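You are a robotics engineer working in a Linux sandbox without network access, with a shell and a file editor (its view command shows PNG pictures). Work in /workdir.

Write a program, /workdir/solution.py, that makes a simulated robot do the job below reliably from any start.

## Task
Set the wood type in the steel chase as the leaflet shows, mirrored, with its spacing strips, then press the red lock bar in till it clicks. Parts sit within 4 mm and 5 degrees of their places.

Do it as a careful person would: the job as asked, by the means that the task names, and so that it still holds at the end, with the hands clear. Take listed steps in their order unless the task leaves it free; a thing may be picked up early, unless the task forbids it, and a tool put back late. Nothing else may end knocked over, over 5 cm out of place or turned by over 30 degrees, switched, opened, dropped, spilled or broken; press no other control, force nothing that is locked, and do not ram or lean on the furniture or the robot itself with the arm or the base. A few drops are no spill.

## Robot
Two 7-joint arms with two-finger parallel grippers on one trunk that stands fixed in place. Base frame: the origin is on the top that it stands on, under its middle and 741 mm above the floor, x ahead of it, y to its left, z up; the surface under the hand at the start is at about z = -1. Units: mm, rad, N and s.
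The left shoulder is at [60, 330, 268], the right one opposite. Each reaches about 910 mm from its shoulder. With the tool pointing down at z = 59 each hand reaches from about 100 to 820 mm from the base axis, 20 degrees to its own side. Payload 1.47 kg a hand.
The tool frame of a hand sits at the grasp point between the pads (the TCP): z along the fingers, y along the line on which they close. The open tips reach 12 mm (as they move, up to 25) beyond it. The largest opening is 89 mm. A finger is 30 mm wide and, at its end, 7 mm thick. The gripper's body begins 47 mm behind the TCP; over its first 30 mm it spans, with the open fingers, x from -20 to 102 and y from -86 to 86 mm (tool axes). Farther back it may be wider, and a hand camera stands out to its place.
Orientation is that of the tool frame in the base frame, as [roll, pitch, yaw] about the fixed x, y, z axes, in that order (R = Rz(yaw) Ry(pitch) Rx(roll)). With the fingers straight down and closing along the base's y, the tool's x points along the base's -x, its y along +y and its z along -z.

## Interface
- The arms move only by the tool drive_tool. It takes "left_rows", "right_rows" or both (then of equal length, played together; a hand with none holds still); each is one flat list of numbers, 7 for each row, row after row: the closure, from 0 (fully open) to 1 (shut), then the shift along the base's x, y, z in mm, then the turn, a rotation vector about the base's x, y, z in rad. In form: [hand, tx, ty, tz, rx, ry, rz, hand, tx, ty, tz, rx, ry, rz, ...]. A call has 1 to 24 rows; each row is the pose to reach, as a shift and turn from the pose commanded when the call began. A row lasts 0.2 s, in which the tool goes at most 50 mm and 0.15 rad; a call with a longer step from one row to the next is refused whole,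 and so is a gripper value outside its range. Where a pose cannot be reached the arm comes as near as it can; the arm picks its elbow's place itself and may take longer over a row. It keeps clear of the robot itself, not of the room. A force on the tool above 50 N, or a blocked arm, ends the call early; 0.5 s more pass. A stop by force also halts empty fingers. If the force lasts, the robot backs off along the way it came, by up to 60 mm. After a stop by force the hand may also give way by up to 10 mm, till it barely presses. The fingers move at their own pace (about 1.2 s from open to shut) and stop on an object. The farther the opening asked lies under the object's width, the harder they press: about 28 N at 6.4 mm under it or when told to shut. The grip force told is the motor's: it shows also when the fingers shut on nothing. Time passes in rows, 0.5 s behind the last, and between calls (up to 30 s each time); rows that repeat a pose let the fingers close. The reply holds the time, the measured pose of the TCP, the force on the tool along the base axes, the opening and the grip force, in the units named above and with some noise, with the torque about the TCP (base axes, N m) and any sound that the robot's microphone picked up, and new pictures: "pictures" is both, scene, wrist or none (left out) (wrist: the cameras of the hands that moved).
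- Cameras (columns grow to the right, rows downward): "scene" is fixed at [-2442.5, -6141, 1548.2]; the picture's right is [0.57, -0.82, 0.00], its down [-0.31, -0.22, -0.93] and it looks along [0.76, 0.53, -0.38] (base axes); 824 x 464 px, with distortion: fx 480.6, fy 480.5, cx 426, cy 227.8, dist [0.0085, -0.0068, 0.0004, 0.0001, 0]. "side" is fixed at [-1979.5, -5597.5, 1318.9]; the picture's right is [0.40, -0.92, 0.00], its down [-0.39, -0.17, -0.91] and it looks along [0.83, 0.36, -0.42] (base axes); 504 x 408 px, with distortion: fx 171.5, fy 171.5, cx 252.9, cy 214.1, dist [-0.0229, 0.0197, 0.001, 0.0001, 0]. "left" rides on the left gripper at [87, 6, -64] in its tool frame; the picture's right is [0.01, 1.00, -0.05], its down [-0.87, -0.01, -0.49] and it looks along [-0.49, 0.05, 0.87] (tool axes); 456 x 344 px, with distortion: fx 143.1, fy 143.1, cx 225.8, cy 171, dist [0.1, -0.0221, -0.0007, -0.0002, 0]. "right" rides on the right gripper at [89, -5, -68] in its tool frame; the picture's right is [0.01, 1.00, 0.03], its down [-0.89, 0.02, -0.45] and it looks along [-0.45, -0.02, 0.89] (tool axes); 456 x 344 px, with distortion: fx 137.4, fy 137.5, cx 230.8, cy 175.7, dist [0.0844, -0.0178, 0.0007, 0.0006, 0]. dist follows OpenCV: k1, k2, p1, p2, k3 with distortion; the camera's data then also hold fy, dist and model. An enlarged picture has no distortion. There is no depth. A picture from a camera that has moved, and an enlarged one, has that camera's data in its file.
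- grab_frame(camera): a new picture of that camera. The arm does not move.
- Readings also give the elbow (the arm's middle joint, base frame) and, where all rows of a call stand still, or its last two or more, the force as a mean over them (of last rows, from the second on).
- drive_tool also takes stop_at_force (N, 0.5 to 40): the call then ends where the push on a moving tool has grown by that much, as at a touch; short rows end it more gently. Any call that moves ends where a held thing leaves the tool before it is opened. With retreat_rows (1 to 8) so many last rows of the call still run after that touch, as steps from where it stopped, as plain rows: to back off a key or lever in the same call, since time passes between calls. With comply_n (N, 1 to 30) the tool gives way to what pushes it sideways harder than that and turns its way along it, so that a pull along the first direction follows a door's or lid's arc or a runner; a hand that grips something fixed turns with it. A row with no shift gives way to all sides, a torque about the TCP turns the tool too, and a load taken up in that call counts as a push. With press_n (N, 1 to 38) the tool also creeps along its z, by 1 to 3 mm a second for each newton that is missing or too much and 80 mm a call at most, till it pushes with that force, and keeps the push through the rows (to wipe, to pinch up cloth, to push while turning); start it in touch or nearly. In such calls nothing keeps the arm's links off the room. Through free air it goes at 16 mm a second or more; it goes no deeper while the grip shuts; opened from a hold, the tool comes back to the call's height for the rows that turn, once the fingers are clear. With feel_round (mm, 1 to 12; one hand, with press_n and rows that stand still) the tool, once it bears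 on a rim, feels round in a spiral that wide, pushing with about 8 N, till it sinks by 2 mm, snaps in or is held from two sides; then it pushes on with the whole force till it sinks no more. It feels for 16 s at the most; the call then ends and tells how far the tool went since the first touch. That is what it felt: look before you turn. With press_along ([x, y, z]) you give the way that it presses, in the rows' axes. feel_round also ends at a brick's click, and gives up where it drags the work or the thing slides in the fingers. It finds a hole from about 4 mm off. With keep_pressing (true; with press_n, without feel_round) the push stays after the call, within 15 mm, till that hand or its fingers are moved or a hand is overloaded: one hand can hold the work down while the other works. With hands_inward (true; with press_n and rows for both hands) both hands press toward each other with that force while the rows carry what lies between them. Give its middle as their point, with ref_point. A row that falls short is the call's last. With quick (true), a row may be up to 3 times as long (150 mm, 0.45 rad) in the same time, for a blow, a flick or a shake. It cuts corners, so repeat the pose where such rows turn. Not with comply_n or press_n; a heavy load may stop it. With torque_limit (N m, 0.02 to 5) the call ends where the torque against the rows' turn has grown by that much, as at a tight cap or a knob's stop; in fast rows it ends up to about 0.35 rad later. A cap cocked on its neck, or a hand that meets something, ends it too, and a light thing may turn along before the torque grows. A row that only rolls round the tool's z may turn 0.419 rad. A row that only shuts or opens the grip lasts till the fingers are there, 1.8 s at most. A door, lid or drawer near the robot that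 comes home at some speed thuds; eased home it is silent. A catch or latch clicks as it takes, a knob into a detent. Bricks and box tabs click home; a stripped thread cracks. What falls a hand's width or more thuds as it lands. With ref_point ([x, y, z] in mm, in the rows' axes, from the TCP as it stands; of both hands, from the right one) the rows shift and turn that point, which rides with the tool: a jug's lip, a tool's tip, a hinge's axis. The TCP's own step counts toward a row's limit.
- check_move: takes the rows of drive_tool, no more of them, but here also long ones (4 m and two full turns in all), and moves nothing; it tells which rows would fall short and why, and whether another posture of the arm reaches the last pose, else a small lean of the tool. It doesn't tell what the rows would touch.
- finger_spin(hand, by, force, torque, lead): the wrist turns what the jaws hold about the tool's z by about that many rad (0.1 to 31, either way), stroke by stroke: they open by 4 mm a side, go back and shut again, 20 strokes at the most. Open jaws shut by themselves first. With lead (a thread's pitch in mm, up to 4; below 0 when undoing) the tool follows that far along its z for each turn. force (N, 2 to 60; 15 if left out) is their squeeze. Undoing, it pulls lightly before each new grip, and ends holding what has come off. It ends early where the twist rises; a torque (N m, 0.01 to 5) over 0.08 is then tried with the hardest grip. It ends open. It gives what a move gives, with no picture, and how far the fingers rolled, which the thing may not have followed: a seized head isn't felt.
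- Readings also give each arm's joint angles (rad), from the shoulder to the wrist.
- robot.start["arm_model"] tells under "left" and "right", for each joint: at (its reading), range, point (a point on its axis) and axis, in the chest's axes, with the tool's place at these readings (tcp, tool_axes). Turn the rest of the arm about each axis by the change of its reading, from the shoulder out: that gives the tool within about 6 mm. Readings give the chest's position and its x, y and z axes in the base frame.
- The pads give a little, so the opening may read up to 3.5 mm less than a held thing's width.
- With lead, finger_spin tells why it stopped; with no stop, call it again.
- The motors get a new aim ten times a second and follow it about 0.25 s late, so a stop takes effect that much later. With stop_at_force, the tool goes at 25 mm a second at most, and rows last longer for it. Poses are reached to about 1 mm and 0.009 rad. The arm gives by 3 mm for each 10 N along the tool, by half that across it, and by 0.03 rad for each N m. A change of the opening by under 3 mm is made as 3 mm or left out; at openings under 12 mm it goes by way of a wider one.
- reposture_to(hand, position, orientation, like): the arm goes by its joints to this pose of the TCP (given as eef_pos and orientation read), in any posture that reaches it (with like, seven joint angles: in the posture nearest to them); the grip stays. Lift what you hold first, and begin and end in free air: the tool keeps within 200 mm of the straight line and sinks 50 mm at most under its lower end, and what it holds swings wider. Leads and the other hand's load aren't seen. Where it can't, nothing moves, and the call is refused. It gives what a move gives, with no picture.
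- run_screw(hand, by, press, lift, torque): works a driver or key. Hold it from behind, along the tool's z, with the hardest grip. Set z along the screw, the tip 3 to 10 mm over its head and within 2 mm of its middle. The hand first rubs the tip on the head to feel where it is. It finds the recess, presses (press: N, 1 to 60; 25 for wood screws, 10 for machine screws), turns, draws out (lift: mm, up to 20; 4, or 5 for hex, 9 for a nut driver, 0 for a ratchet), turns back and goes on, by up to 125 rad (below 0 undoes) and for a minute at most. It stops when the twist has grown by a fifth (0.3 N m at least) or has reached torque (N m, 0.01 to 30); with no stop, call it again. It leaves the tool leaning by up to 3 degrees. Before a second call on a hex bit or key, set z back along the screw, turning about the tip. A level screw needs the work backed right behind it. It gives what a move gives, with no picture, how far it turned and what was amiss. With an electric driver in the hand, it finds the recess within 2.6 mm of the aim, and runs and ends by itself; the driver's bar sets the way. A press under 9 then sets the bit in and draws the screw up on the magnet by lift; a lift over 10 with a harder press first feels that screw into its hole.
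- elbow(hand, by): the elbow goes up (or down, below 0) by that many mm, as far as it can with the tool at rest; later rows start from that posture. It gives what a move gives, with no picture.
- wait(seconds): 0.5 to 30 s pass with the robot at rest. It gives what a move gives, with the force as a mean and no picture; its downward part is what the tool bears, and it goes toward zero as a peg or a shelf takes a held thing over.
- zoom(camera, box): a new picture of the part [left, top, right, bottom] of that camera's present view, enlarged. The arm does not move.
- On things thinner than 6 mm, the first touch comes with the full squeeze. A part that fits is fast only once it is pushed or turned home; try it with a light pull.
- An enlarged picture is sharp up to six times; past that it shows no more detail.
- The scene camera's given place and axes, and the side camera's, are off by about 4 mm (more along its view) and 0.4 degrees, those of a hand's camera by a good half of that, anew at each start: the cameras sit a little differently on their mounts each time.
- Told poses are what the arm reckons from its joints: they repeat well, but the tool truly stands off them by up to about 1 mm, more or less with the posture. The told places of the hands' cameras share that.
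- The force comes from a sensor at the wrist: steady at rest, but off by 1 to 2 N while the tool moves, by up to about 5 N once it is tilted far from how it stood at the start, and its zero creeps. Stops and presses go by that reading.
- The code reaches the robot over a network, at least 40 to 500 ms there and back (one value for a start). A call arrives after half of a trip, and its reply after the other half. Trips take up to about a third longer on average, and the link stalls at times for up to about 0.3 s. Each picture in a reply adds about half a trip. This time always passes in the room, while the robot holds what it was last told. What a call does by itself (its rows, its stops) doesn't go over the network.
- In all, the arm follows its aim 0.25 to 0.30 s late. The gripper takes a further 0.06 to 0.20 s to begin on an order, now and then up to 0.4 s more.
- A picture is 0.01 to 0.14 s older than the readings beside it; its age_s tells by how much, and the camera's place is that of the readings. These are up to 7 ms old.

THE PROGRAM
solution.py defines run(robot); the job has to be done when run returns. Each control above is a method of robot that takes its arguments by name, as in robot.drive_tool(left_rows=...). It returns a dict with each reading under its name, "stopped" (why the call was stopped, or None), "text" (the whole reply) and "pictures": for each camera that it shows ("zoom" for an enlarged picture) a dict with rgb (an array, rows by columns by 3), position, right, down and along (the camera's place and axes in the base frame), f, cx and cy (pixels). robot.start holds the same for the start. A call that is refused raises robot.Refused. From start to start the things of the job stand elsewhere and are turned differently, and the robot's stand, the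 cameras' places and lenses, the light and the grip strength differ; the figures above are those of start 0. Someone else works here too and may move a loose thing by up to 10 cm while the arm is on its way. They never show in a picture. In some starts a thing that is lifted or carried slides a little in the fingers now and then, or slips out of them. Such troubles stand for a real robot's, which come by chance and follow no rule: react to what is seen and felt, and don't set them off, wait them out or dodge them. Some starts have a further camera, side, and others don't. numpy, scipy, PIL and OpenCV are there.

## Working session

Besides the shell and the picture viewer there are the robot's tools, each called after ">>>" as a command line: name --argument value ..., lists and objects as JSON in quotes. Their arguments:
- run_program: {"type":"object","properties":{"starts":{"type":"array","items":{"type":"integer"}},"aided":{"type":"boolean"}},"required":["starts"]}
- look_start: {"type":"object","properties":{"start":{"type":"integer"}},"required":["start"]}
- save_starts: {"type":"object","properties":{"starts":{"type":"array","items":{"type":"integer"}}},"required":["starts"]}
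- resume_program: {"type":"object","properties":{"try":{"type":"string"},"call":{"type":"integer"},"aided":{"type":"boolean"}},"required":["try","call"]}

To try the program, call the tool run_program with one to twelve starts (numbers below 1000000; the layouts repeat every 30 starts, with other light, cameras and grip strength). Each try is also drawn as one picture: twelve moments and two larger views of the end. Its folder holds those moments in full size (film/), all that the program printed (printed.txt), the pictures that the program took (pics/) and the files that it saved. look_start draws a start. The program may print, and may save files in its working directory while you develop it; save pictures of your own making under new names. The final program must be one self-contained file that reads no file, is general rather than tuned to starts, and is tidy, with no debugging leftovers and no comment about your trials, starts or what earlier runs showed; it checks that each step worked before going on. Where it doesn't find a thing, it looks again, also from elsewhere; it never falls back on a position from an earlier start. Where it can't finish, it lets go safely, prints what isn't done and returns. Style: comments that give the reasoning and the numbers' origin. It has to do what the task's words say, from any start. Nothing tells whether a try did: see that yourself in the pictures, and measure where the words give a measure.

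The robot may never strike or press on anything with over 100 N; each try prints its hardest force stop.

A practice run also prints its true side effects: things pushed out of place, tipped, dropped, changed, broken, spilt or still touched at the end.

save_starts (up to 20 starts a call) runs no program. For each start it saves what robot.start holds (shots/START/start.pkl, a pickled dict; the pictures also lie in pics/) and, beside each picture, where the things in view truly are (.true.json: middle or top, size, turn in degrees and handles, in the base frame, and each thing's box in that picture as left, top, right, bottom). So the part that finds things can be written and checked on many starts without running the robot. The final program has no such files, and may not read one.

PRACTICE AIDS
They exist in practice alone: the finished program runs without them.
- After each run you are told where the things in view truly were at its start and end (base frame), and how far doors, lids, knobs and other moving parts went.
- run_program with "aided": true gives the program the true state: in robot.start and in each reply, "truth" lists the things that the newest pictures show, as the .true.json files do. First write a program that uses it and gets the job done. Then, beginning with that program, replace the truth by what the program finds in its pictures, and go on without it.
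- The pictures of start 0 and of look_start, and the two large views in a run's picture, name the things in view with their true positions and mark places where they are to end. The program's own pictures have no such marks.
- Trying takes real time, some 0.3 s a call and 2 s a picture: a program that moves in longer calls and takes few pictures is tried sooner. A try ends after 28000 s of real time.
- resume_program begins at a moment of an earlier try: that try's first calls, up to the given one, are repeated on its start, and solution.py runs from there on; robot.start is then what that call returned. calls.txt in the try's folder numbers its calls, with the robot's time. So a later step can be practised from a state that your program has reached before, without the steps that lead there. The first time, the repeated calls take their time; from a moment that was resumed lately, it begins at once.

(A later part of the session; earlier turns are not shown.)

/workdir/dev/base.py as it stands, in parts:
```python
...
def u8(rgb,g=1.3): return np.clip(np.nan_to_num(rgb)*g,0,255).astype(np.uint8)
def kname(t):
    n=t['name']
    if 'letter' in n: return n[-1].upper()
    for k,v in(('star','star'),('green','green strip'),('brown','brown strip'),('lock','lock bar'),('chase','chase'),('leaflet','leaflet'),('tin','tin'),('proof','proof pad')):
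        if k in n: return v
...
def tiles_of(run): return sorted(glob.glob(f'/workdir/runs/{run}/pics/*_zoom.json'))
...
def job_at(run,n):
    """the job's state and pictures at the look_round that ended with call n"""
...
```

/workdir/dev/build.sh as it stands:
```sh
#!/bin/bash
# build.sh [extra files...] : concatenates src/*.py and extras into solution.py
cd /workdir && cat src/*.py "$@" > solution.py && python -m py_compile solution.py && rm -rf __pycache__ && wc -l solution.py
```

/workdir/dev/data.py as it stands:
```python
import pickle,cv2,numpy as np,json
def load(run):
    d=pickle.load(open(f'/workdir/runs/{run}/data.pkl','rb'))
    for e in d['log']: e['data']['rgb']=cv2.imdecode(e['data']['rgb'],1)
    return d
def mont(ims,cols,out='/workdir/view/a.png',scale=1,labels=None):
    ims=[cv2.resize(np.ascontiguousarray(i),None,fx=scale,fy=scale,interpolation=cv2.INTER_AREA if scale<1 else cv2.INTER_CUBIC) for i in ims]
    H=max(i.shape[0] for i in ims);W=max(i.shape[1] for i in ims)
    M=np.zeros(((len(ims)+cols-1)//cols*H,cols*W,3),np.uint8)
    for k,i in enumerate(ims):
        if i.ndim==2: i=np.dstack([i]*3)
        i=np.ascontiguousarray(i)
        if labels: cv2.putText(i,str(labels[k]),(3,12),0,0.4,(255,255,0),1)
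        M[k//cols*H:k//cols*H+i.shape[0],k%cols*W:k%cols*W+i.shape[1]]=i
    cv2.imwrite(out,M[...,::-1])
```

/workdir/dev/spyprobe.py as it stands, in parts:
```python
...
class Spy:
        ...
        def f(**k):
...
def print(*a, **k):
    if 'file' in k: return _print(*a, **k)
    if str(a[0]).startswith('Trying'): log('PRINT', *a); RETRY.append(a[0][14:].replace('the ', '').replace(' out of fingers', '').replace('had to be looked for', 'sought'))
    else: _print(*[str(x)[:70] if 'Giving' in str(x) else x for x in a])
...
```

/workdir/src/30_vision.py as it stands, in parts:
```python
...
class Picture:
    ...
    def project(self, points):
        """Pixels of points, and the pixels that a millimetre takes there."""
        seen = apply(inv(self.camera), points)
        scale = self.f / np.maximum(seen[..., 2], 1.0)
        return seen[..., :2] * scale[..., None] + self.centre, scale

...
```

```bash
cd /workdir; sed -n 290,545p src/60_job.py; cat dev/spy.py
```

```text
        if slot.name in TYPE and slot.free[0]:
            return [at(3, -3, 27), at(3, -3, 2), at(-0.6, 0.6, 2), at(-0.3, 0.3, 1)]
        if slot.name in TYPE:  # rubbing on the last letter does no harm, but the wall would stop it
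            return [at(4, -3, 27), at(4, -3, over), at(-0.8, -3, over), at(0.4, -3, over),
                    at(0.4, -3, 2), at(0.9, 0.6, 2), at(0.9, 0.3, 1)]

        # Long parts go in with one end dipped, strips with room for a finger beside them.
        length = KINDS[slot.name].size[0]
        play, lane = {"green strip": (1, at(20, 0, 0)), "brown strip": (2, at(0, -20, 0)),
                      "lock bar": (2, at(0, -1, 0))}[slot.name]

        def dipped(clear, z, slope, y=0.0):
            return lane @ pose(clear - (length + play) / 2, y, z, ry=-slope) @ pose(length / 2)

        way = [dipped(4, 8, 0.06), dipped(-0.8, 8, 0.06), dipped(-0.8, 8, 0), dipped(play / 2, 8, 0)]
        if slot.name == "lock bar":  # it passes the type first, and rests 1.5 mm high on its catch
            return [dipped(4, 27, 0.06, -3), dipped(4, over, 0.06, -3), dipped(4, over, 0.06, 1.5),
                    dipped(4, over, 0.06), *way, dipped(play / 2, 2.5, 0)]
        return [dipped(4, 27, 0.06), *way, dipped(play / 2, 1, 0)]

    def can_set(self, arm, slot):
        """Whether the part sits in the fingers so that they fit into the chase with it."""
        tool = inv(arm.hold)
        pad = apply(tool, [(x, 0, tip_reach(arm.gap) - back) for x in range(-15, 16, 5) for back in (0, 4, 8)])
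        fits = arm.held is slot.part and lean_of(tool @ DOWN) < 0.92 and abs(tool[1, 1]) > 0.9
        if slot.name in TYPE:
            fits &= pad[:, 2].min() > 11 and all(pad[pad[:, 2] < 22, 0] > -slot.part.kind.size[0] / 2 - 1)
        elif slot.name == "lock bar":
            fits &= pad[:, 2].min() > 10
        return fits and self.room_at_slot(arm, slot, tool, arm.gap) > TIGHT / 2

    def set_in(self, arm, slot):
        """Put the held part into its slot. It may rub on its neighbours, but is let go only
        if it has come down to the bed."""
        way = self.way_in(slot)
        above = raised(way[0], HOVER - way[0][2, 3])
        self.travel(arm, self.chase.where @ above @ inv(arm.hold))
        self.sight(arm, self.chase)
        self.sight_held(arm)
        if not self.can_set(arm, slot):
            raise Trouble(f"the {slot.name} slid in the fingers")
        above, *tools = (self.chase.where @ at @ inv(arm.hold) for at in (above, *way))
        arm.drive(*tools, step=DESCENT, stop_at_force=14)
        if arm.tool[2, 3] > tools[-1][2, 3] + 5:
            eased = pose(*GIVE / 2 * arm.force) @ arm.aim  # or it would lift its neighbour by friction
            arm.drive(eased, raised(eased, above[2, 3] - eased[2, 3]), step=8)
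            slot.catches += 1
            if slot.catches % 2 == 0:
                self.review()
            raise Trouble(f"the {slot.name} caught on something")
        slot.pushes = 0
        # Between the lock bar's handle and the type, a finger has just 3 mm to spare.
        self.let_go(arm, arm.gap + (4.5 if slot.name == "lock bar" else RELEASE))

    def misfit(self, slot):
        """How a part lies off its seat: its shift along the chase's axes, its turn and its lean."""
        seen = inv(self.chase.where) @ slot.part.where
        folds = 2 * np.pi / slot.part.kind.period
        return *(seen - slot.seat)[:3, 3], wrap((yaw_of(seen) - yaw_of(slot.seat)) * folds) / folds, lean_of(seen)

    def remedy(self, slot):
        """What a measured part still needs; None if it is within the 2 mm of play and 3 degrees
        of its seat. What is left after pushing it to the stop is mostly the cameras' error, so the
        limits widen with each push. If a real gap is left, the last part of the row, or the lock
        bar, catches on the way in, and the forme is gone over again."""
        x, y, z, turn, lean = self.misfit(slot)
        if not (-4 < x < 28 and -28 < y < 4) or abs(z) > 3.5 or abs(turn) > 0.2 or lean > 0.04:
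            return self.pick
        if slot.name == "lock bar":
            return self.pick if max(x, -y) > 4 else None
        lag = max(*slot.free * [x, -y], 42 * abs(turn))
        if lag < 2.2 + 0.4 * slot.pushes:
            return None
        return self.push_home if slot.pushes < 5 else self.pick

    def poke(self, tips, length=0.0):
        """Bring shut fingers above a pose of their tips in the chase's frame, and look at the
        chase. Where room is short the hand leans, but never toward that pose's y, which is
        the way it will push for some length. Returns the arm, and its tool's pose in the chase's frame."""
        tools = [tips @ pose(0, 0, 7 * np.sin(back), back, side) @ pose(-PAD_HALF * np.sign(side), 0, tip_reach(0))
                 @ pose(rz=turn) @ DOWN for back in (0, 0.4) for side in (0, -0.45, 0.45) for turn in (0, np.pi)]
        options = []
        for arm in self.arms:
            rooms = np.min([self.room_at(arm, self.chase.where @ pose(*tips[:3, 1] * far) @ tools, 0,
                                         [self.chase, *self.parts]) for far in (0, length)], 0)
            options += [(lean_of(tool @ DOWN) + 0.03 * angle_between(arm.aim, self.chase.where @ tool)
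                         + 0.2 * (arm is not self.busy) - min(2 * room, 1), arm, tool)
                        for tool, room in zip(tools, rooms)]
        arm, tool = cheapest(options)
        arm.set_gap(0)
        self.travel(arm, self.chase.where @ raised(tool, HOVER))
        self.sight(arm, self.chase)
        return arm, tool

    def push_home(self, slot):
        """Push a part that lies on the bed to the left or to the top, whichever is farther."""
        slot.pushes += 1
        x, y, *_ = self.misfit(slot)
        axis = np.argmax(np.where(slot.free, [x, -y], -np.inf))
        way = np.array([(-1, 0, 0), (0, 1, 0)][axis])
        lies = inv(self.chase.where) @ slot.part.where
        back, home = (min(apply(where, slot.part.corners()) @ way) for where in (lies, slot.seat))
        tips = pose(*lies[:2, 3], RIM + 2.5 if slot.name in TYPE else BED + 6, rz=(np.pi / 2, 0)[axis])
        tips[axis, 3] = (back - 11) * way[axis]  # a finger is 7 thick, and comes down 4 clear
        length = home - back + 4
        arm, tool = self.poke(tips, length)

        def along(length, height=0):
            return self.chase.where @ pose(*way * length + [0, 0, height]) @ tool

        if not arm.drive(along(0, HOVER - 8), along(0), step=DESCENT, stop_at_force=6)["stopped"]:
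            if not arm.drive(along(length - 2), step=DESCENT, stop_at_force=6)["stopped"]:
                arm.drive(along(length + 4), step=FEELING, stop_at_force=6)
            length = min(length, (inv(self.chase.where) @ arm.tool - tool)[:3, 3] @ way)
            arm.drive(along(length - 4), step=5)
            slot.part.where = self.chase.where @ pose(*way * max(length - 4, 0)) @ lies
        arm.drive(raised(arm.aim, HOVER + 10))

    def advance(self, slot):
        """Do the next thing that a slot needs. True once its part is seen on its seat."""
        arm, part = self.holder(), slot.part
        if arm and self.can_set(arm, slot):
            self.set_in(arm, slot)
        elif arm:
            self.set_aside(arm)
        elif part.where is None:
            self.search(part, self.busy.aim)
        elif apart(part.where, self.chase.where @ slot.seat) > 40:
            self.pick(slot)
        else:
            if apart(self.busy.aim, part.where) > 45 or lean_of(self.busy.aim @ DOWN) > 0.6:
                arm = self.viewer(part.where)
                self.hover_near(arm, part.where, 110, np.clip(arm.polar(arm.aim)[3], -2.1, 2.1))
            self.sight(self.busy, self.chase)
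            self.sight(self.busy, part)
            remedy = self.remedy(slot)
            if remedy:
                remedy(slot)
            else:
                slot.offset, part.trust = inv(self.chase.where @ slot.seat) @ part.where, 0
        return slot.offset is not None

    def fill(self, slot):
        """A slot takes three steps if all goes well, and a dozen more for each bad fall."""
        if slot.part is None:  # of two like parts, the nearer one
            taken = [other.part for other in self.slots]
            slot.part = min((part for part in self.parts if part.name == slot.name and part not in taken),
                            key=lambda part: np.inf if part.where is None else apart(part.where, self.chase.where))
        self.insist(partial(self.advance, slot), 60, f"the {slot.name} could not be set")

    def review(self):
        """Measure all that is set once more, and put right what has shifted. The last part
        comes first, since pushing it takes the others along."""
        self.empty_hands()
        pictures = self.look_round(self.chase.where)
        fit = self.measure(pictures, self.chase, [self.chase.where], reaches=(2.5, 1.5, 1))
        if fit.score < 0.6:
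            self.search_again(self.chase)
        self.put(self.chase, fit.where)
        filled, shifted = self.filled(), []
        for i, slot in enumerate(filled):
            part, later = slot.part, [solid for other in filled[i + 1:] for solid in other.part.solids()]
            if slot.name not in TYPE and any(box_distance(part.where[:3, 3], solid) < 20 for solid in later):
                continue  # type holds this strip in place, and its shadows would pass for the strip's edges
            fit = self.measure(pictures, part, [part.where])
            if fit.score < 0.7:  # it can only have gone to the right, or down
                shifts = {(x * slot.free[0], -y * slot.free[1]) for x in (0, 7, 14) for y in (0, 7, 14)}
                fit = self.measure(pictures, part, [self.chase.where @ pose(*shift) @ slot.seat for shift in shifts])
            if fit.seen > 0.5 and (slot.name in TYPE or fit.score > 0.8):  # strips show little beside the type
                part.where, slot.offset = fit.where, inv(self.chase.where @ slot.seat) @ fit.where
                if fit.score < 0.6 or self.remedy(slot):
                    slot.offset, slot.pushes = None, 0
                    shifted.append(slot)
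        for slot in reversed(shifted):
            self.fill(slot)

    def lock(self):
        """Press on the lock bar's handle with shut fingers. True once the click was heard."""
        slot = self.slots[-1]
        arm, tool = self.poke(slot.seat @ pose(*slot.offset[:2, 3]) @ pose(0, -4, 21))
        tool = self.chase.where @ tool
        if not arm.drive(raised(tool, HOVER - 8), raised(tool, 6), step=DESCENT, stop_at_force=6)["stopped"]:
            arm.drive(raised(tool, -3), step=FEELING, stop_at_force=3)
            if arm.tool[2, 3] > tool[2, 3] - 2:
                arm.drive(*[arm.aim] * 15, press_n=38, press_along=[0, 0, -1])  # a catch takes up to about 35 N
                if not arm.clicked:  # a little more, but short of the robot's own stop at 50 N
                    arm.drive(raised(arm.aim, -GIVE * (45 - arm.force[2])), step=FEELING)
        with suppress(Blocked):
            arm.drive(*way_up(tool), step=8)
        return any(arm.clicked for arm in self.arms)

    # The whole.

    def insist(self, step, tries, failure):
        """Repeat a step till it doesn't return False or run into trouble."""
        for _ in range(tries):
            try:
                if step() is not False:
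                    return
            except (Trouble, self.robot.Refused) as trouble:
                print(f"Trying again: {trouble}.")
        raise GiveUp(failure)

    def make_ready(self):
        """Take both hands up and to their sides, find everything, and check the cameras."""
        for arm in self.arms:
            arm.drive(raised(arm.aim, max(ALOFT - arm.aim[2, 3], 0)), step=45)
        for arm in sorted(self.arms, key=lambda arm: -arm.side * arm.aim[1, 3]):
            self.park(arm)
        self.survey()
        if any(thing.where is None for thing in self.things):
            self.survey(300, -np.pi / 2)
        if self.chase.where is None:
            raise Trouble("the chase was not seen")
        for arm in self.arms[::-1]:
            if not arm.calibrated:
                self.calibrate(arm)
        for thing in self.lying():
            thing.where[2, 3] = self.busy.table

    def work(self):
        self.insist(self.make_ready, 5, "the chase could not be found and measured")
        for slot in self.slots[:-1]:
            self.fill(slot)
        self.insist(self.review, 3, "the forme could not be checked")
        self.fill(self.slots[-1])
        self.insist(self.lock, 6, "the lock bar did not click")

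    def stand_down(self):
        """Lay down what is held, if need be right where it is, and take the hands clear."""
        arm, setbacks = self.holder(), (Trouble, GiveUp, self.robot.Refused)
        if arm and self.chase.where is not None:
            with suppress(*setbacks):
                self.set_aside(arm)
        if arm and arm.held:
            with suppress(*setbacks):
                height = apply(arm.tool @ arm.hold, arm.held.corners())[:, 2].min() - arm.table
                arm.drive(raised(arm.aim, -height), step=DESCENT, stop_at_force=4)
                self.let_go(arm, arm.gap + RELEASE)
        if self.busy:
            with suppress(*setbacks):
                self.park(self.busy)


def run(robot):
    job = Job(robot)
    try:
        job.work()
        print("The forme is set, and the lock bar has clicked.")
    except Exception as reason:  # whatever it is, the hands have to let go and the rest has to be told
        undone = [f"set the {slot.name}" for slot in job.slots if slot.offset is None] + ["lock the forme"]
        print(f"Giving up: {reason}. Still to do: {', '.join(undone)}.")
    finally:
        job.stand_down()


# ---------------- development wrapper: logs every call and fit, never feeds truth to the job
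import pickle, time, traceback, sys
np.set_printoptions(suppress=True, precision=2, linewidth=220)
LOGF = open('log.txt', 'w'); TRUTH = {}; STATE = dict(n=0, t=0, job=None, depth=0); KEEP = []
def log(*a):
    print(f"[{STATE['n']:3d} {STATE['t']:5.0f}]" + ' ' * STATE['depth'], *a, file=LOGF, flush=True)
def kname(t):
    n = t['name']
    if 'letter' in n: return n[-1].upper()
    for k, v in (('star', 'star'), ('green', 'green strip'), ('brown', 'brown strip'), ('lock', 'lock bar'), ('chase', 'chase'), ('leaflet', 'leaflet'), ('tin', 'tin'), ('proof', 'proof pad')):
        if k in n: return v
def six(m): return f"{m[:3, 3]} {np.round(rotvec(m) * 1000)}"
class Spy:
    def __init__(s, r): s.r = r; s.start = r.start; s.Refused = r.Refused
    def __getattr__(s, n):
        def f(**k):
            STATE['n'] += 1
            try: rep = getattr(s.r, n)(**k)
            except s.r.Refused as e:
                log('  REFUSED', n, np.array(k.get('position', [])), e); raise
            STATE['t'] = rep.get('t', STATE['t'])
            if rep.get('truth') and n == 'zoom': TRUTH['now'] = rep['truth']
            if n != 'zoom':
                h = k.get('hand') or ('left' if 'left_rows' in k else 'right' if 'right_rows' in k else STATE['job'].busy.name)
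                extra = ' '.join(f'{a}: {b}' for a, b in rep.items() if not a.startswith(('left', 'right', 'chest', 'head')) and a not in ('t', 'text', 'pictures', 'truth', 'stops so far') and b)
                if 'stopped' in extra: extra = rep['stopped'].split(';')[0] + ' '.join(f' {a}: {b}' for a, b in rep.items() if 'sound' in a or 'heard' in a)
                for junk in ('stopped: ', ' (left hand)', ' (right hand)', ' on the tool changed by as much as was asked'): extra = extra.replace(junk, '')
                log('  .', n[:5], h[0], len(k.get(h + '_rows', [])) // 7, np.array(rep[h + '_eef_pos']), 'F', np.array(rep[h + '_ft_force']), 'gap', rep[h + '_finger_gap'], extra or '')
            return rep
        return f
def wrap_method(cls, name, after=None):
    old = getattr(cls, name)
    def new(self, *a, **k):
        if not after: log(name, *[getattr(x, 'name', '') for x in a]); STATE['depth'] += 1
        t0 = time.process_time()
        try: r = old(self, *a, **k)
        except (Trouble, GiveUp) as e:
            log('TROUBLE', name, e); raise
        finally:
            if not after: STATE['depth'] -= 1
        if after: after(self, r, *a)
        return r
    setattr(cls, name, new)
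FITS = []
_fit = Fit.__init__
HELD = [0]
_look = Arm.look_at
def _look_new(self, p): HELD[0] = 0; return _look(self, p)
Arm.look_at = _look_new
def _fit_new(self, *a, **k): _fit(self, *a, **k); FITS.append(self); HELD[0] += 1; del FITS[:-60]
Fit.__init__ = _fit_new
def vs_truth(name, where):
    L = [t for t in TRUTH.get('now', []) if kname(t) == name]
    if not L: return ''
    c = apply(where, [0, 0, KINDS[name].size[2] / 2]); t = min(L, key=lambda t: norm(c - t['centre'])); f = 2 * np.pi / KINDS[name].period
    return f"err {c - t['centre']} {np.degrees(wrap((yaw_of(where) - np.radians(t['yaw']) - np.pi / 2 * (name == 'green strip')) * f) / f):.1f}deg tilt {t['tilt']}"
def fit_text(where):
    f = min(FITS, key=lambda f: np.abs(f.where - where)[:3, 3].max()); return f"score {f.score:.2f} weak {f.weakest:.2f} seen {f.seen:.2f}"
def after_sight(self, r, arm, thing, *a):
    slot = next((s for s in self.slots if s.part is thing), None)
    log('sight', arm.name[0], thing.name, six(thing.where), fit_text(thing.where), vs_truth(thing.name, thing.where),
        'MISFIT ' + str(np.array(self.misfit(slot)) * [1, 1, 1, 57.3, 57.3]) if slot and apart(thing.where, self.chase.where) < 110 else '')
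def after_held(self, r, arm):
    log('held', arm.held.name, 'tips', apply(inv(arm.hold), [0, 0, tip_reach(arm.gap)]), 'axis', inv(arm.hold)[:2, 2] * 1000, f'yaw {inv(arm.hold)[1, 0] * 1000:.0f}', fit_text(max(FITS[-HELD[0]:], key=lambda f: f.evidence).where), vs_truth(arm.held.name, arm.tool @ arm.hold))
def after_inspect(self, r, thing, place):
    f = max([g for g in LASTM if thing.where is None or norm(((g.where - thing.where) @ thing.kind.middle)[:3, 3]) < 6] or LASTM, key=lambda g: g.evidence)
    log('inspected', thing.name, r, six(thing.where) if thing.where is not None else 'NONE', f'lean {lean_of(f.where):.2f} score {f.score:.2f} ev {f.evidence} seen {f.seen:.2f}', vs_truth(thing.name, f.where))
LASTM = []
wrap_method(Bench, 'measure', lambda s, r, *a: LASTM.append(r))
wrap_method(Bench, 'inspect', after_inspect)
wrap_method(Job, 'review', lambda s, r: log('REVIEWED', *[f'{x.name[0]}{s.misfit(x)[0]:+.1f}{s.misfit(x)[1]:+.1f}' for x in s.filled()]))
wrap_method(Bench, 'sight', after_sight); wrap_method(Bench, 'sight_held', after_held)
wrap_method(Bench, 'calibrate', lambda s, r, arm: log('CAL', arm.name, 'table', round(arm.table, 2), six(arm.mount_error)))
wrap_method(Bench, 'recognise', lambda s, r, *a: log('recognised; missing', [t.name for t in s.things if t.where is None]))
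wrap_method(Job, 'choose_grip', lambda s, r, *a: r[0] and log('grip', r[0].name, 'tilt', round(lean_of(r[1].tool @ DOWN), 2), 'width', r[1].width, 'gap', r[1].gap, np.array(r[1].tips)))
_round = Bench.look_round
def _round_new(self, place):
    pics = _round(self, place); LASTM.clear()
    pickle.dump(dict(place=place, n=STATE['n'], arm=self.busy.name, count=len(pics), table=self.busy.table, error=self.busy.mount_error, gap=self.busy.gap, truth=TRUTH.get('now'),
                     wheres=[t.where if t is not self.busy.held else None for t in self.things], slots=[(self.things.index(x.part) if x.part else None, x.offset) for x in self.slots]), open(f"round{STATE['n']}.pkl", 'wb'))
    return pics
Bench.look_round = _round_new
for n in ('search', 'survey', 'park', 'inspect'): wrap_method(Bench, n)
for n in ('pick', 'ease_out', 'set_in', 'set_aside', 'push_home', 'lock', 'review', 'stand_down'): wrap_method(Job, n)
_init = Job.__init__
def _init_new(self, robot): pickle.dump({k: ({c: p for c, p in v.items() if c in ('left', 'right')} if k == 'pictures' else v) for k, v in robot.start.items()}, open('start.pkl', 'wb')); STATE['job'] = self; _init(self, robot)
Job.__init__ = _init_new
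_run = run
_print = print
def print(*a, **k):
    if 'file' in k: return _print(*a, **k)
    if str(a[0]).startswith('Trying'): log('PRINT', *a); RETRY.append(a[0][14:].replace('the ', '').replace(' out of fingers', '').replace('had to be looked for', 'sought'))
    else: _print(*[str(x)[:70] if 'Giving' in str(x) else x for x in a])
RETRY = []
def run(robot):
    t0 = time.time()
    try: _run(Spy(robot))
    except Exception: log(traceback.format_exc()); print('CRASH', traceback.format_exc()[-300:])
    log('real', round(time.time() - t0), 'cpu', round(time.process_time()))
    print('R:', *[f'{k}x{len(list(g))}'.replace('x1', '') for k, g in itertools.groupby(RETRY)][:14])
    print('set', sum(s.offset is not None for s in STATE['job'].slots), 'real', round(time.time() - t0), 'cpu', round(time.process_time()))
```

```bash
cd /workdir/dev; python mkprobe.py 037_start62 481 'probe(J, robot, 1, 6)' && cat bardrop.py >> spyprobe.py; cd ..; dev/build.sh dev/spyprobe.py; ls runs | tail -12; df -h /workdir | tail -1
```

```text
2053 solution.py
036_start3590
037_start110
037_start172
037_start21
037_start22
037_start3590
037_start62
037_start63
037_start64
038_start64
039_start64
040_start172
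/dev/vda        252G  7.9G   74G  10% /
```

>>> resume_program --try "037_start62" --call 481 --aided true

```text
start 62: the program ran to its end; ended at 2810 s after 960 calls; force stops 0; side effects: none; picture: runs/041_start62/film.png
truly, at the start (base frame, mm): steel chase middle [269.0, 271.0, 6.0], turned -92.0 degrees; green spacing strip middle [489.0, -42.0, 4.0], turned -23.0 degrees; brown spacing strip middle [340.0, 687.0, 4.0], turned -3.0 degrees; brown spacing strip middle [336.0, 441.0, 4.0], turned -1.0 degrees; wood letter c middle [82.0, 446.0, 9.0], turned 172.0 degrees; wood letter u middle [84.0, 117.0, 9.0], turned 111.0 degrees; wood letter r middle [495.0, -192.0, 9.0], turned 96.0 degrees; wood letter r middle [337.0, 41.0, 9.0], turned 108.0 degrees; wood letter y middle [342.0, 513.0, 9.0], turned 77.0 degrees; wood letter w middle [147.0, 503.0, 9.0], turned 9.0 degrees; wood letter e middle [282.0, -54.0, 9.0], turned -90.0 degrees; wood letter e middle [430.0, 91.0, 9.0], turned 18.0 degrees; wood letter k middle [228.0, 523.0, 9.0], turned 73.0 degrees; star block middle [121.0, 687.0, 9.0], turned -168.0 degrees; lock bar middle [338.0, -178.0, 8.0], turned 58.0 degrees; wood letter t middle [385.0, -40.0, 9.0], turned -105.0 degrees
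truly, at the end (base frame, mm): steel chase middle [247.0, 244.0, 6.0], turned -89.0 degrees; green spacing strip middle [246.0, 324.0, 8.0], turned 91.0 degrees; brown spacing strip middle [250.0, 235.0, 8.0], turned 91.0 degrees; brown spacing strip middle [312.0, 235.0, 8.0], turned 91.0 degrees; wood letter c middle [282.0, 170.0, 13.0], turned -89.0 degrees; wood letter u middle [282.0, 199.0, 13.0], turned -89.0 degrees; wood letter r middle [281.0, 230.0, 13.0], turned -89.0 degrees; wood letter r middle [281.0, 262.0, 13.0], turned -89.0 degrees; wood letter y middle [280.0, 296.0, 13.0], turned -89.0 degrees; wood letter w middle [220.0, 176.0, 13.0], turned -89.0 degrees; wood letter e middle [218.0, 211.0, 13.0], turned -89.0 degrees; wood letter e middle [219.0, 236.0, 13.0], turned -89.0 degrees; wood letter k middle [219.0, 265.0, 13.0], turned -89.0 degrees; star block middle [218.0, 298.0, 13.0], turned -89.0 degrees; lock bar middle [185.0, 233.0, 12.0], turned -89.0 degrees; wood letter a middle [258.0, 22.0, 9.0], turned -44.0 degrees
lution.py", line 2028, in run
    probe(J, robot, 1, 6)
    ~~~~~^^^^^^^^^^^^^^^^
  File "solution.py", line 2048, in probe
    J.insist(drop, 10, 'drop'); del J.remedy
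    ~~~~~~~~^^^^^^^^^^^^^^^^^^
  File "solution.py", line 1855, in insist
    if step() is not False:
       ~~~~^^
  File "solution.py", line 2043, in drop
    J.insist(get, 30, 'get'); arm = J.holder()
    ~~~~~~~~^^^^^^^^^^^^^^^^
  File "solution.py", line 1859, in insist
    raise GiveUp(failure)
<run_path>.GiveUp: get

['lock bar sought.', 'no hand could get at lock bar.', 'no hand could get at lock bar.', 'no hand could get at lock bar.', 'no hand could get at lock bar.', 'no hand could get at lock bar.', 'lock bar sought.', 'no hand could get at lock bar.', 'lock bar sought.', 'no hand could get at lock bar.', 'lock bar sought.', 'no hand could get at lock bar.', 'lock bar sought.', 'no hand could get at lock bar.', 'lock bar sought.', 'no hand could get at lock bar.', 'no hand could get at lock bar.', 'no hand could get at lock bar.', 'no hand could get at lock bar.', 'no hand could get at lock bar.', 'lock bar sought.', 'lock bar sought.', 'lock bar sought.', 'no hand could get at lock bar.', 'no hand could get at lock bar.', 'no hand could get at lock bar.', 'no hand could get at lock bar.', 'lock bar sought.', 'no hand could get at lock bar.', 'lock bar sought.', 'no hand could get at lock bar.', 'lock bar sought.', 'no hand could get at lock bar.', 'lock bar sought.', 'no hand could get at lock bar.', 'lock bar sought.', 'no hand could get at lock bar.', 'lock bar sought.', 'no hand could get at lock bar.', 'no hand could get at lock bar.', 'no hand could get at lock bar.', 'no hand could get at lock bar.', 'lock bar sought.', 'lock bar slipped.', 'lock bar slipped.', 'fingers met something on way down to lock bar.', 'no hand could get at lock bar.', 'lock bar lies otherwise than it seemed.', 'lock bar slipped.', 'lock bar lies otherwise than it seemed.', 'lock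 bar slipped.', 'lock bar slipped.', 'lock bar slipped.', 'lock bar lies otherwise than it seemed.', 'fingers met something on way down to lock bar.', 'lock bar slipped.', 'no hand could get at lock bar.', 'fingers met something on way down to lock bar.', 'no hand could get at lock bar.', 'no hand could get at lock bar.', 'no hand could get at lock bar.', 'no hand could get at lock bar.', 'no hand could get at lock bar.', 'no hand could get at lock bar.', 'no hand could get at lock bar.', 'no hand could get at lock bar.']
```

```bash
cd /workdir; W=170 dev/lg 041_start62 | grep -v '  \. ' | head -90
```

```text
[0 0] park left
[1 1026] pick lock bar
[1 1026] grip right tilt 0.0 width 12 gap 20 [0 -4 15]
[2 1028] . drive r 2 [269.2 270.9 167.7] F [-0.5 -0.3 -0.2] gap 20.0 
[5 1032] sight r lock bar [338.22 -177.75 -1.55] [1. 0. 1015.] score 1.00 weak 1.00 seen 0.69 err [0.23 0.24 0.95] 0.1deg tilt 0 
[6 1038] . drive r 19 [341.7 -179.6 38.2] F [-0.3 -0.8 0. ] gap 20.0 
[7 1040] . drive r 2 [341.6 -179.6 38.4] F [-0.1 -0.9 0. ] gap 11.9 
[8 1040] held lock bar tips [0.63 -3.82 15.23] axis [-6.94 -2.76] yaw -3 score 0.98 weak 0.96 seen 0.41 err [0.03 -0.16 0.76] -0.2deg tilt 0
[9 1042] . drive r 5 [341.1 -179.1 80.5] F [-0.5 -0.6 -0.9] gap 11.9 
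[12 1049] sight r chase [268.82 271.36 -1.81] [2. 10. -1609.] score 0.94 weak 0.59 seen 0.78 err [-0.15 0.3 0.19] -0.2deg tilt 0 
[13 1049] held lock bar tips [0.74 -4.61 14.7 ] axis [-2.37 0.49] yaw 5 score 0.94 weak 0.85 seen 0.41 err [0.6 -0.06 0.47] 0.7deg tilt 0
[14 1052] . drive r 1 [208.9 262.2 80. ] F [-0.8 -0.6 -1.2] gap 11.9 
[15 1054] . drive r 2 [208.9 262.1 80.2] F [-0.8 -0.7 0.1] gap 17.6 
[15 1054] DROPPED 0
[16 1054] search lock bar 
[16 1054] inspect lock bar 
[25 1068] recognised; missing []
[25 1068] inspected lock bar True [212.37 263.44 9.42] [-507. -490. 1486.] lean 0.64 score 0.80 ev 93 seen 0.59 err [1.11 0.63 1.84] -179.6deg tilt 40
[27 1073] sight r chase [269.38 271.77 -0.91] [4. 7. -1608.] score 0.90 weak 0.00 seen 0.67 err [0.39 0.71 1.09] -0.2deg tilt 0 
[28 1073] search lock bar 
[28 1073] inspect lock bar 
[37 1086] recognised; missing []
[37 1086] inspected lock bar True [211.55 263.54 8.66] [535. -550. -1529.] lean 0.69 score 0.87 ev 107 seen 0.50 err [-0.13 0.72 0.76] 0.4deg tilt 40
[37 1086] TROUBLE sight the lock bar had to be looked for
[37 1086] PRINT Trying again: the lock bar had to be looked for.
[39 1091] sight r chase [269.2 271.18 -1.42] [-0. 4. -1611.] score 0.93 weak 0.60 seen 0.89 err [0.22 0.16 0.58] -0.3deg tilt 0 
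[40 1091] sight r lock bar [211.77 262.97 8.65] [535. -552. -1533.] score 0.81 weak 0.25 seen 0.75 err [0.08 0.18 0.73] 0.2deg tilt 40 MISFIT [0.47 3.92 5.91 0.45 39.79]
[40 1091] pick lock bar
[40 1091] search lock bar 
[40 1091] inspect lock bar 
[49 1105] recognised; missing []
[49 1105] inspected lock bar True [211.32 263.65 8.8 ] [550. -567. -1528.] lean 0.71 score 0.79 ev 77 seen 0.47 err [-0.53 0.86 0.76] 0.2deg tilt 40
[49 1105] ease_out lock bar
[50 1110] . drive r 2 [298.2 233.4 168.1] F [-0.5 -0.5 0.2] gap 0.0 
[52 1118] . drive r 13 [203.3 263.9 55.3] F [-0.6 0. 0.5] gap 0.0 
[53 1122] . drive r 24 [203.6 263.9 50. ] F [-0.9 -0.7 1.6] gap 0.0 stopped in row 16: the force
[54 1124] . drive r 5 [197.5 282.6 49.7] F [-0.2 -3.2 7.4] gap 0.0 
[55 1126] . drive r 4 [196.9 282.8 87.4] F [-0.6 -0.2 0. ] gap 0.0 
[55 1126] TROUBLE pick no hand could get at the lock bar
[55 1126] PRINT Trying again: no hand could get at the lock bar.
[56 1126] sight r chase [269.17 271.38 -2.05] [1. 9. -1610.] score 0.94 weak 0.92 seen 0.86 err [0.21 0.32 -0.05] -0.2deg tilt 0 
[57 1126] sight r lock bar [204.23 282.35 8.8 ] [550. -567. -1528.] score 0.67 weak 0.50 seen 0.36 err [-7.61 18.56 0.76] 0.2deg tilt 41 MISFIT [-18.52 -4.37 6.46 0.46 41
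[57 1126] pick lock bar
[57 1126] search lock bar 
[57 1126] inspect lock bar 
[66 1141] recognised; missing []
[66 1141] inspected lock bar True [212.03 263.97 9.15] [566. -583. -1522.] lean 0.73 score 0.83 ev 92 seen 0.53 err [0.01 0.17 0.96] 0.3deg tilt 41
[66 1141] ease_out lock bar
[68 1153] . drive r 13 [204.1 263.8 55. ] F [-0.5 -0.1 0.4] gap 0.0 
[69 1157] . drive r 24 [204. 263.6 50. ] F [-0.6 -0.2 0.7] gap 0.0 stopped in row 14: the force
[70 1159] . drive r 5 [195.9 282.9 49.9] F [-2.8 -6. 11.1] gap 0.0 
[71 1161] . drive r 4 [196.5 282.6 87.1] F [-0.1 -0.1 0.3] gap 0.0 
[71 1161] TROUBLE pick no hand could get at the lock bar
[71 1161] PRINT Trying again: no hand could get at the lock bar.
[72 1161] sight r chase [269.38 271.29 -1.79] [1. 9. -1610.] score 0.93 weak 0.92 seen 0.86 err [0.42 0.23 0.21] -0.3deg tilt 0 
[73 1161] sight r lock bar [204.94 282.67 9.15] [566. -583. -1522.] score 0.57 weak 0.33 seen 0.36 err [-7.08 18.87 0.96] 0.3deg tilt 40 MISFIT [-18.9 -3.9 6.54 0.53 42.2
[73 1161] pick lock bar
[73 1161] search lock bar 
[73 1161] inspect lock bar 
[82 1176] recognised; missing []
[82 1176] inspected lock bar True [212.85 263.89 6.93] [289. -301. -1582.] lean 0.37 score 0.70 ev 68 seen 0.57 err [4.02 0.03 0.7 ] 0.2deg tilt 40
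[82 1176] ease_out lock bar
[84 1188] . drive r 13 [208.8 264.1 55.4] F [-0.3 -0.2 0.3] gap 0.0 
[85 1192] . drive r 24 [208.9 263.8 48.9] F [-0.7 -0.4 0.2] gap 0.0 stopped in row 17: the force
[86 1194] . drive r 5 [207.4 281.2 48. ] F [4.2 -6.6 9.4] gap 0.0 
[87 1196] . drive r 4 [201.6 282.4 84. ] F [-0.6 -0.6 0. ] gap 0.0 
[87 1196] TROUBLE pick no hand could get at the lock bar
[87 1196] PRINT Trying again: no hand could get at the lock bar.
[88 1196] sight r chase [269.1 271.33 -1.94] [-0. 10. -1610.] score 0.94 weak 0.92 seen 0.81 err [0.15 0.28 0.06] -0.3deg tilt 0 
[89 1196] sight r lock bar [205.8 282.61 6.93] [289. -301. -1582.] score 0.33 weak 0.24 seen 0.45 err [-3.04 18.75 0.7 ] 0.2deg tilt 36 MISFIT [-18.82 -2.76 4.4 0.43 21.8
[89 1196] pick lock bar
[89 1196] search lock bar 
[89 1196] inspect lock bar 
[98 1211] recognised; missing []
[98 1211] inspected lock bar True [195.22 264.77 17.17] [1680. 1581. 869.] lean 2.16 score 0.78 ev 72 seen 0.44 err [-1.08 0.51 -4.69] 179.3deg tilt 36
[98 1211] ease_out lock bar
[100 1223] . drive r 13 [206.7 263.9 60.9] F [-0.6 0. 0.4] gap 0.0 
[101 1228] . drive r 24 [206.8 263.8 49.9] F [-0.5 0.1 0.5] gap 0.0 
[102 1230] . drive r 9 [207. 263.7 50.3] F [-0.6 0.3 0.7] gap 0.0 stopped in row 4: the force
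[103 1233] . drive r 6 [207.7 284. 50.4] F [-1.3 -5.3 10.3] gap 0.0 
[104 1234] . drive r 4 [207.8 284.2 88. ] F [-0.7 0. 0.4] gap 0.0 
[104 1234] TROUBLE pick no hand could get at the lock bar
[104 1234] PRINT Trying again: no hand could get at the lock bar.
[105 1234] sight r chase [268.94 271.28 -2.04] [-0. 10. -1611.] score 0.91 weak 0.00 seen 0.84 err [-0.01 0.23 -0.04] -0.3deg tilt 0 
[106 1234] sight r lock bar [199.47 284.74 17.17] [1675. 1589. 872.] score 0.90 weak 0.82 seen 0.21 err [2.18 20.55 -4.69] 179.8deg tilt 27 MISFIT [-20.8 -9.07 14.69 -179
[106 1234] pick lock bar
[106 1234] search lock bar 
[106 1234] inspect lock bar 
[115 1250] recognised; missing []
[115 1250] inspected lock bar True [210.46 264.15 7.09] [365. -377. -1570.] lean 0.47 score 0.89 ev 178 seen 0.61 err [-0.3 0.31 0.45] 0.2deg tilt 27
```

```bash
cd /workdir; cat dev/base.py | head -90; ls runs/041_start62/pics | head -20; grep -n 'DROPPED' runs/041_start62/log.txt; grep -n 'inspected' runs/041_start62/log.txt | awk '{print $1,$2,$NF}' | tr '\n' ';' | head -c 2500
```

```text
import sys,glob,types
sys.path.insert(0,'/workdir/dev')
from data import *
for f in sorted(glob.glob('/workdir/src/*.py')): exec(compile(open(f).read(),f,'exec'))
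np.set_printoptions(suppress=True,precision=2,linewidth=200)
def arms_for(run):
    s=int(run.split('start')[1]); f=f'/workdir/runs/{run}/start.pkl'; st=pickle.load(open(f if glob.glob(f) else f'/workdir/shots/{s}/start.pkl','rb'))
    r=types.SimpleNamespace(start=st)
    return {n:Arm(r,n) for n in('left','right')}
def tpose(t): return pose(t['centre'][0],t['centre'][1],t['foot_top_z'][0],rz=np.radians(t['yaw']))
def draw(pic,outline,where,scale=1,im=None,blockers=(),reach=1.5):
    if im is None: im=cv2.resize(np.clip(np.nan_to_num(pic.rgb)*1.3,0,255).astype(np.uint8),None,fx=scale,fy=scale,interpolation=cv2.INTER_CUBIC)
    e=Edges(pic,pic.visible(outline,where,blockers),where,reach,True)
    for p in pic.project(apply(where,silhouette(outline,apply(inv(where),pic.camera[:3,3]))['point']))[0]:
        if np.abs(p).max()<5000: cv2.circle(im,tuple(np.round((p+.5)*scale-.5).astype(int).tolist()),1,(255,0,255),-1)
    for p,h in zip(e.marks,e.hits(where)): cv2.circle(im,tuple(np.round((p+.5)*scale-.5).astype(int).tolist()),1,(0,255,0) if h else (255,255,0),-1)
    return im
def survey_pics(run):
    d=load(run);A=arms_for(run)
    L=[e for e in d['log'] if e['tag']=='survey']
    return [Picture([a['data'],b['data']],A[a['arm']]) for a,b in zip(L[::2],L[1::2])],d['truth'],A
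def u8(rgb,g=1.3): return np.clip(np.nan_to_num(rgb)*g,0,255).astype(np.uint8)
def kname(t):
    n=t['name']
    if 'letter' in n: return n[-1].upper()
    for k,v in(('star','star'),('green','green strip'),('brown','brown strip'),('lock','lock bar'),('chase','chase'),('leaflet','leaflet'),('tin','tin'),('proof','proof pad')):
        if k in n: return v
def kpose(t): return tpose(t)@pose(rz=np.pi/2*(kname(t)=='green strip'))
def layout(s):
    T={}
    for f in glob.glob(f'/workdir/shots/{s}/pics/*.true.json'):
        j=json.load(open(f))
        for t in (j if isinstance(j,list) else j.get('things',[])):
            if 'centre' in t and kname(t): T[t['name'],tuple(t['centre'])]=t
    return list(T.values())
def tile(run,n):
    p=f'/workdir/runs/{run}/pics/{n:03d}_zoom' if isinstance(n,int) else n[:-5]
    d=json.load(open(p+'.json')); d['rgb']=cv2.imread(p+'.png')[...,::-1].copy(); return d
def tiles_of(run): return sorted(glob.glob(f'/workdir/runs/{run}/pics/*_zoom.json'))
def run_survey(run):
    A=arms_for(run); F=tiles_of(run)[:28]
    return [Picture([tile(run,a),tile(run,b)],A['left' if i<7 else 'right']) for i,(a,b) in enumerate(zip(F[::2],F[1::2]))],A
def call_tile(run,n):
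    """the zoom picture of spy call number n"""
    L=[l for l in open(f'/workdir/runs/{run}/log.txt') if l[0]=='[']
    other={int(l[1:].split()[0]) for l in L if ' . ' in l[:22] or 'REFUSED' in l}
    k=sum(1 for i in range(1,n) if i not in other)
    return tile(run,sorted(tiles_of(run),key=lambda f:int(f.split('/')[-1].split('_')[0]))[k])
import re
def nums(s): return [float(x) for x in re.findall(r'-?\d+\.?\d*',s)]
def logged_pic(run,n):
    A=arms_for(run);last={};arm=None
    for l in open(f'/workdir/runs/{run}/log.txt'):
        if l[0]!='[' or int(l[1:].split()[0])>=n: break
        b=l[11:].split()
        if b[0]=='CAL': v=nums(l[11:]); A[b[1]].mount_error=pose(*v[1:4],*np.array(v[4:7])/1000)
        if b[0]=='.': arm=A['left' if b[2]=='l' else 'right']; arm.gap=float(b[b.index('gap')+1])
        if b[0]=='sight': v=nums(l[l.index('[',11):]); last[l[11:l.index('[',11)].strip()[8:]]=pose(*v[:3],*np.array(v[3:6])/1000)
    return Picture([call_tile(run,n)],arm),last
def job_at(run,n):
    """the job's state and pictures at the look_round that ended with call n"""
    d=pickle.load(open(f'/workdir/runs/{run}/round{n}.pkl','rb')); s=int(run.split('start')[1])
    f=f'/workdir/runs/{run}/start.pkl'
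    st=pickle.load(open(f if glob.glob(f) else f'/workdir/shots/{s}/start.pkl','rb'))
    J=Job(types.SimpleNamespace(start=st)); a=J.arms[d['arm']=='right']; J.busy=a
    for b in J.arms:
        b.table=d['table']; b.tool=b.aim=b.rest; b.joints=b.solve(b.tool)[0][0]
    a.mount_error=d['error']; a.gap=d['gap']
    for t,w in zip(J.things,d['wheres']): t.where=w
    for x,(i,o) in zip(J.slots,d['slots']): x.part=None if i is None else J.things[i]; x.offset=o
    L=[l for l in open(f'/workdir/runs/{run}/log.txt') if l[0]=='[']
    other={int(l[1:].split()[0]) for l in L if ' . ' in l[:22] or 'REFUSED' in l}
    Z=[i for i in range(1,n+1) if i not in other][-2*d['count']:]
    pics=[Picture([call_tile(run,i),call_tile(run,j)],a) for i,j in zip(Z[::2],Z[1::2])]
    return J,pics,d
def showfit(J,pic,thing,f,scale=1): return draw(pic,J.outline_of(thing,f.where),f.where,scale,blockers=J.blockers(thing))
def why(J,arm,joints,in_hand,but=()):
    centres, radii = arm.balls(joints, in_hand); other=J.arms[arm is J.arms[0]]
    oc,orr=other.balls(other.joints[None], hand_balls(other.gap)[:7]); out=[]
    d=norm(centres[:,:,None]-oc[:,None],axis=-1)-radii[:,None]-orr; out.append((d.min()/30,'other',np.unravel_index(d.argmin(),d.shape)))
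    d=norm(centres[:,10:,None]-centres[:,None,:5],axis=-1)-radii[10:,None]-radii[:5]; out.append((d.min()/15,'self',np.unravel_index(d.argmin(),d.shape)))
    ob=[(s,15,f'foot{i}') for i,s in enumerate(J.feet())]+[(drum(pose(*other.shoulder[:2]),62,360),45,'column')]+[(s,30 if t.kind.size[2]>40 else 8,t.name) for t in J.lying(*but) for s in t.solids()]
    for s,c,n in ob:
        d=box_distance(centres[:,5:],s)-radii[5:]; i=np.unravel_index(d.argmin(),d.shape); out.append((d.min()/c,n,(i[0],i[1]+5)))
    return [(round(float(a),2),b,tuple(map(int,c))) for a,b,c in sorted(out,key=lambda o:o[0])[:3]]
def empty_job(chase,s=21):
    J=Job(types.SimpleNamespace(start=pickle.load(open(f'/workdir/shots/{s}/start.pkl','rb')))); J.chase.where=chase; J.busy=J.arms[0]
    for b in J.arms:
        b.table=chase[2,3]; b.tool=b.aim=b.rest; b.joints=b.solve(b.tool)[0][0]
    return J
1000_zoom.json
1000_zoom.png
1003_zoom.json
1003_zoom.png
1004_zoom.json
1004_zoom.png
1006_zoom.json
1006_zoom.png
1007_zoom.json
1007_zoom.png
1009_zoom.json
1009_zoom.png
1010_zoom.json
1010_zoom.png
1012_zoom.json
1012_zoom.png
1013_zoom.json
1013_zoom.png
1015_zoom.json
1015_zoom.png
19:[ 15  1054] DROPPED 0
26:[ 25 40;35:[ 37 40;48:[ 49 40;67:[ 66 41;85:[ 82 40;103:[ 98 36;122:[115 1250] 27;138:[131 1284] 26;151:[143 1304] 26;167:[159 1338] 26;180:[171 1357] 26;196:[187 1390] 25;209:[199 1408] 25;225:[215 1442] 28;238:[227 1460] 28;250:[239 1478] 28;263:[251 1496] 28;281:[267 1530] 26;299:[283 1563] 33;317:[299 1597] 38;336:[316 1635] 33;352:[332 1669] 34;363:[344 1686] 34;374:[356 1704] 34;387:[368 1722] 34;405:[384 1758] 32;423:[400 1792] 29;441:[416 1829] 29;457:[432 1862] 31;470:[444 1881] 31;486:[460 1915] 28;499:[472 1934] 28;515:[488 1968] 26;528:[500 1986] 26;540:[512 2004] 26;553:[524 2022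] 26;569:[540 2056] 25;582:[552 2074] 25;594:[564 2093] 25;607:[576 2112] 25;625:[592 2146] 23;643:[608 2182] 22;661:[624 2216] 19;677:[640 2250] 0;703:[662 2289] 0;724:[681 2325] 0;746:[700 2360] 0;777:[722 2398] 0;806:[743 2432] 0;827:[762 2467] 0;852:[785 2509] 0;899:[821 2580] 0;910:[833 2598] 0;945:[861 2654] 0;961:[875 2676] 0;977:[889 2698] 0;993:[903 2720] 0;1009:[917 2743] 0;1025:[931 2764] 0;1041:[945 2786] 0;1057:[959 2808] 0;
```

```bash
cd /workdir/dev; cat > /tmp/v.py <<'E'
from base import *
run='041_start62'
F=sorted(tiles_of(run),key=lambda f:int(f.split('/')[-1].split('_')[0]))
print(len(F),F[:3])
J,pics,d=job_at(run,37)
ims=[]
t=[t for t in d['truth'] if kname(t)=='lock bar'][0]; print(t)
for p in pics:
    c=p.project(np.array([t['centre']],float))[0][0].astype(int)
    im=u8(p.rgb); im=cv2.copyMakeBorder(im,200,200,200,200,0)[c[1]+50:c[1]+350,c[0]+20:c[0]+380]
    ims.append(cv2.resize(im,None,fx=1.6,fy=1.6,interpolation=cv2.INTER_CUBIC))
cv2.imwrite('/workdir/view/bd.png',np.hstack(ims)[...,::-1])
E
PYTHONPATH=.:$PYTHONPATH python /tmp/v.py; grep -n 'heard' ../runs/041_start62/log.txt | head
```

```text
524 ['/workdir/runs/041_start62/pics/534_zoom.json', '/workdir/runs/041_start62/pics/540_zoom.json', '/workdir/runs/041_start62/pics/543_zoom.json']
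{'name': 'lock bar', 'centre': [205.0, 263.0, 16.0], 'size': [158.0, 24.0, 21.0], 'yaw': -92.0, 'tilt': 40, 'foot_top_z': [1.0, 32.0]}
666:[628  2234]     . drive r 5 [200.1 282.2  47.6] F [ 0.1 -3.7  6.9] gap 0.0 heard: snap
```

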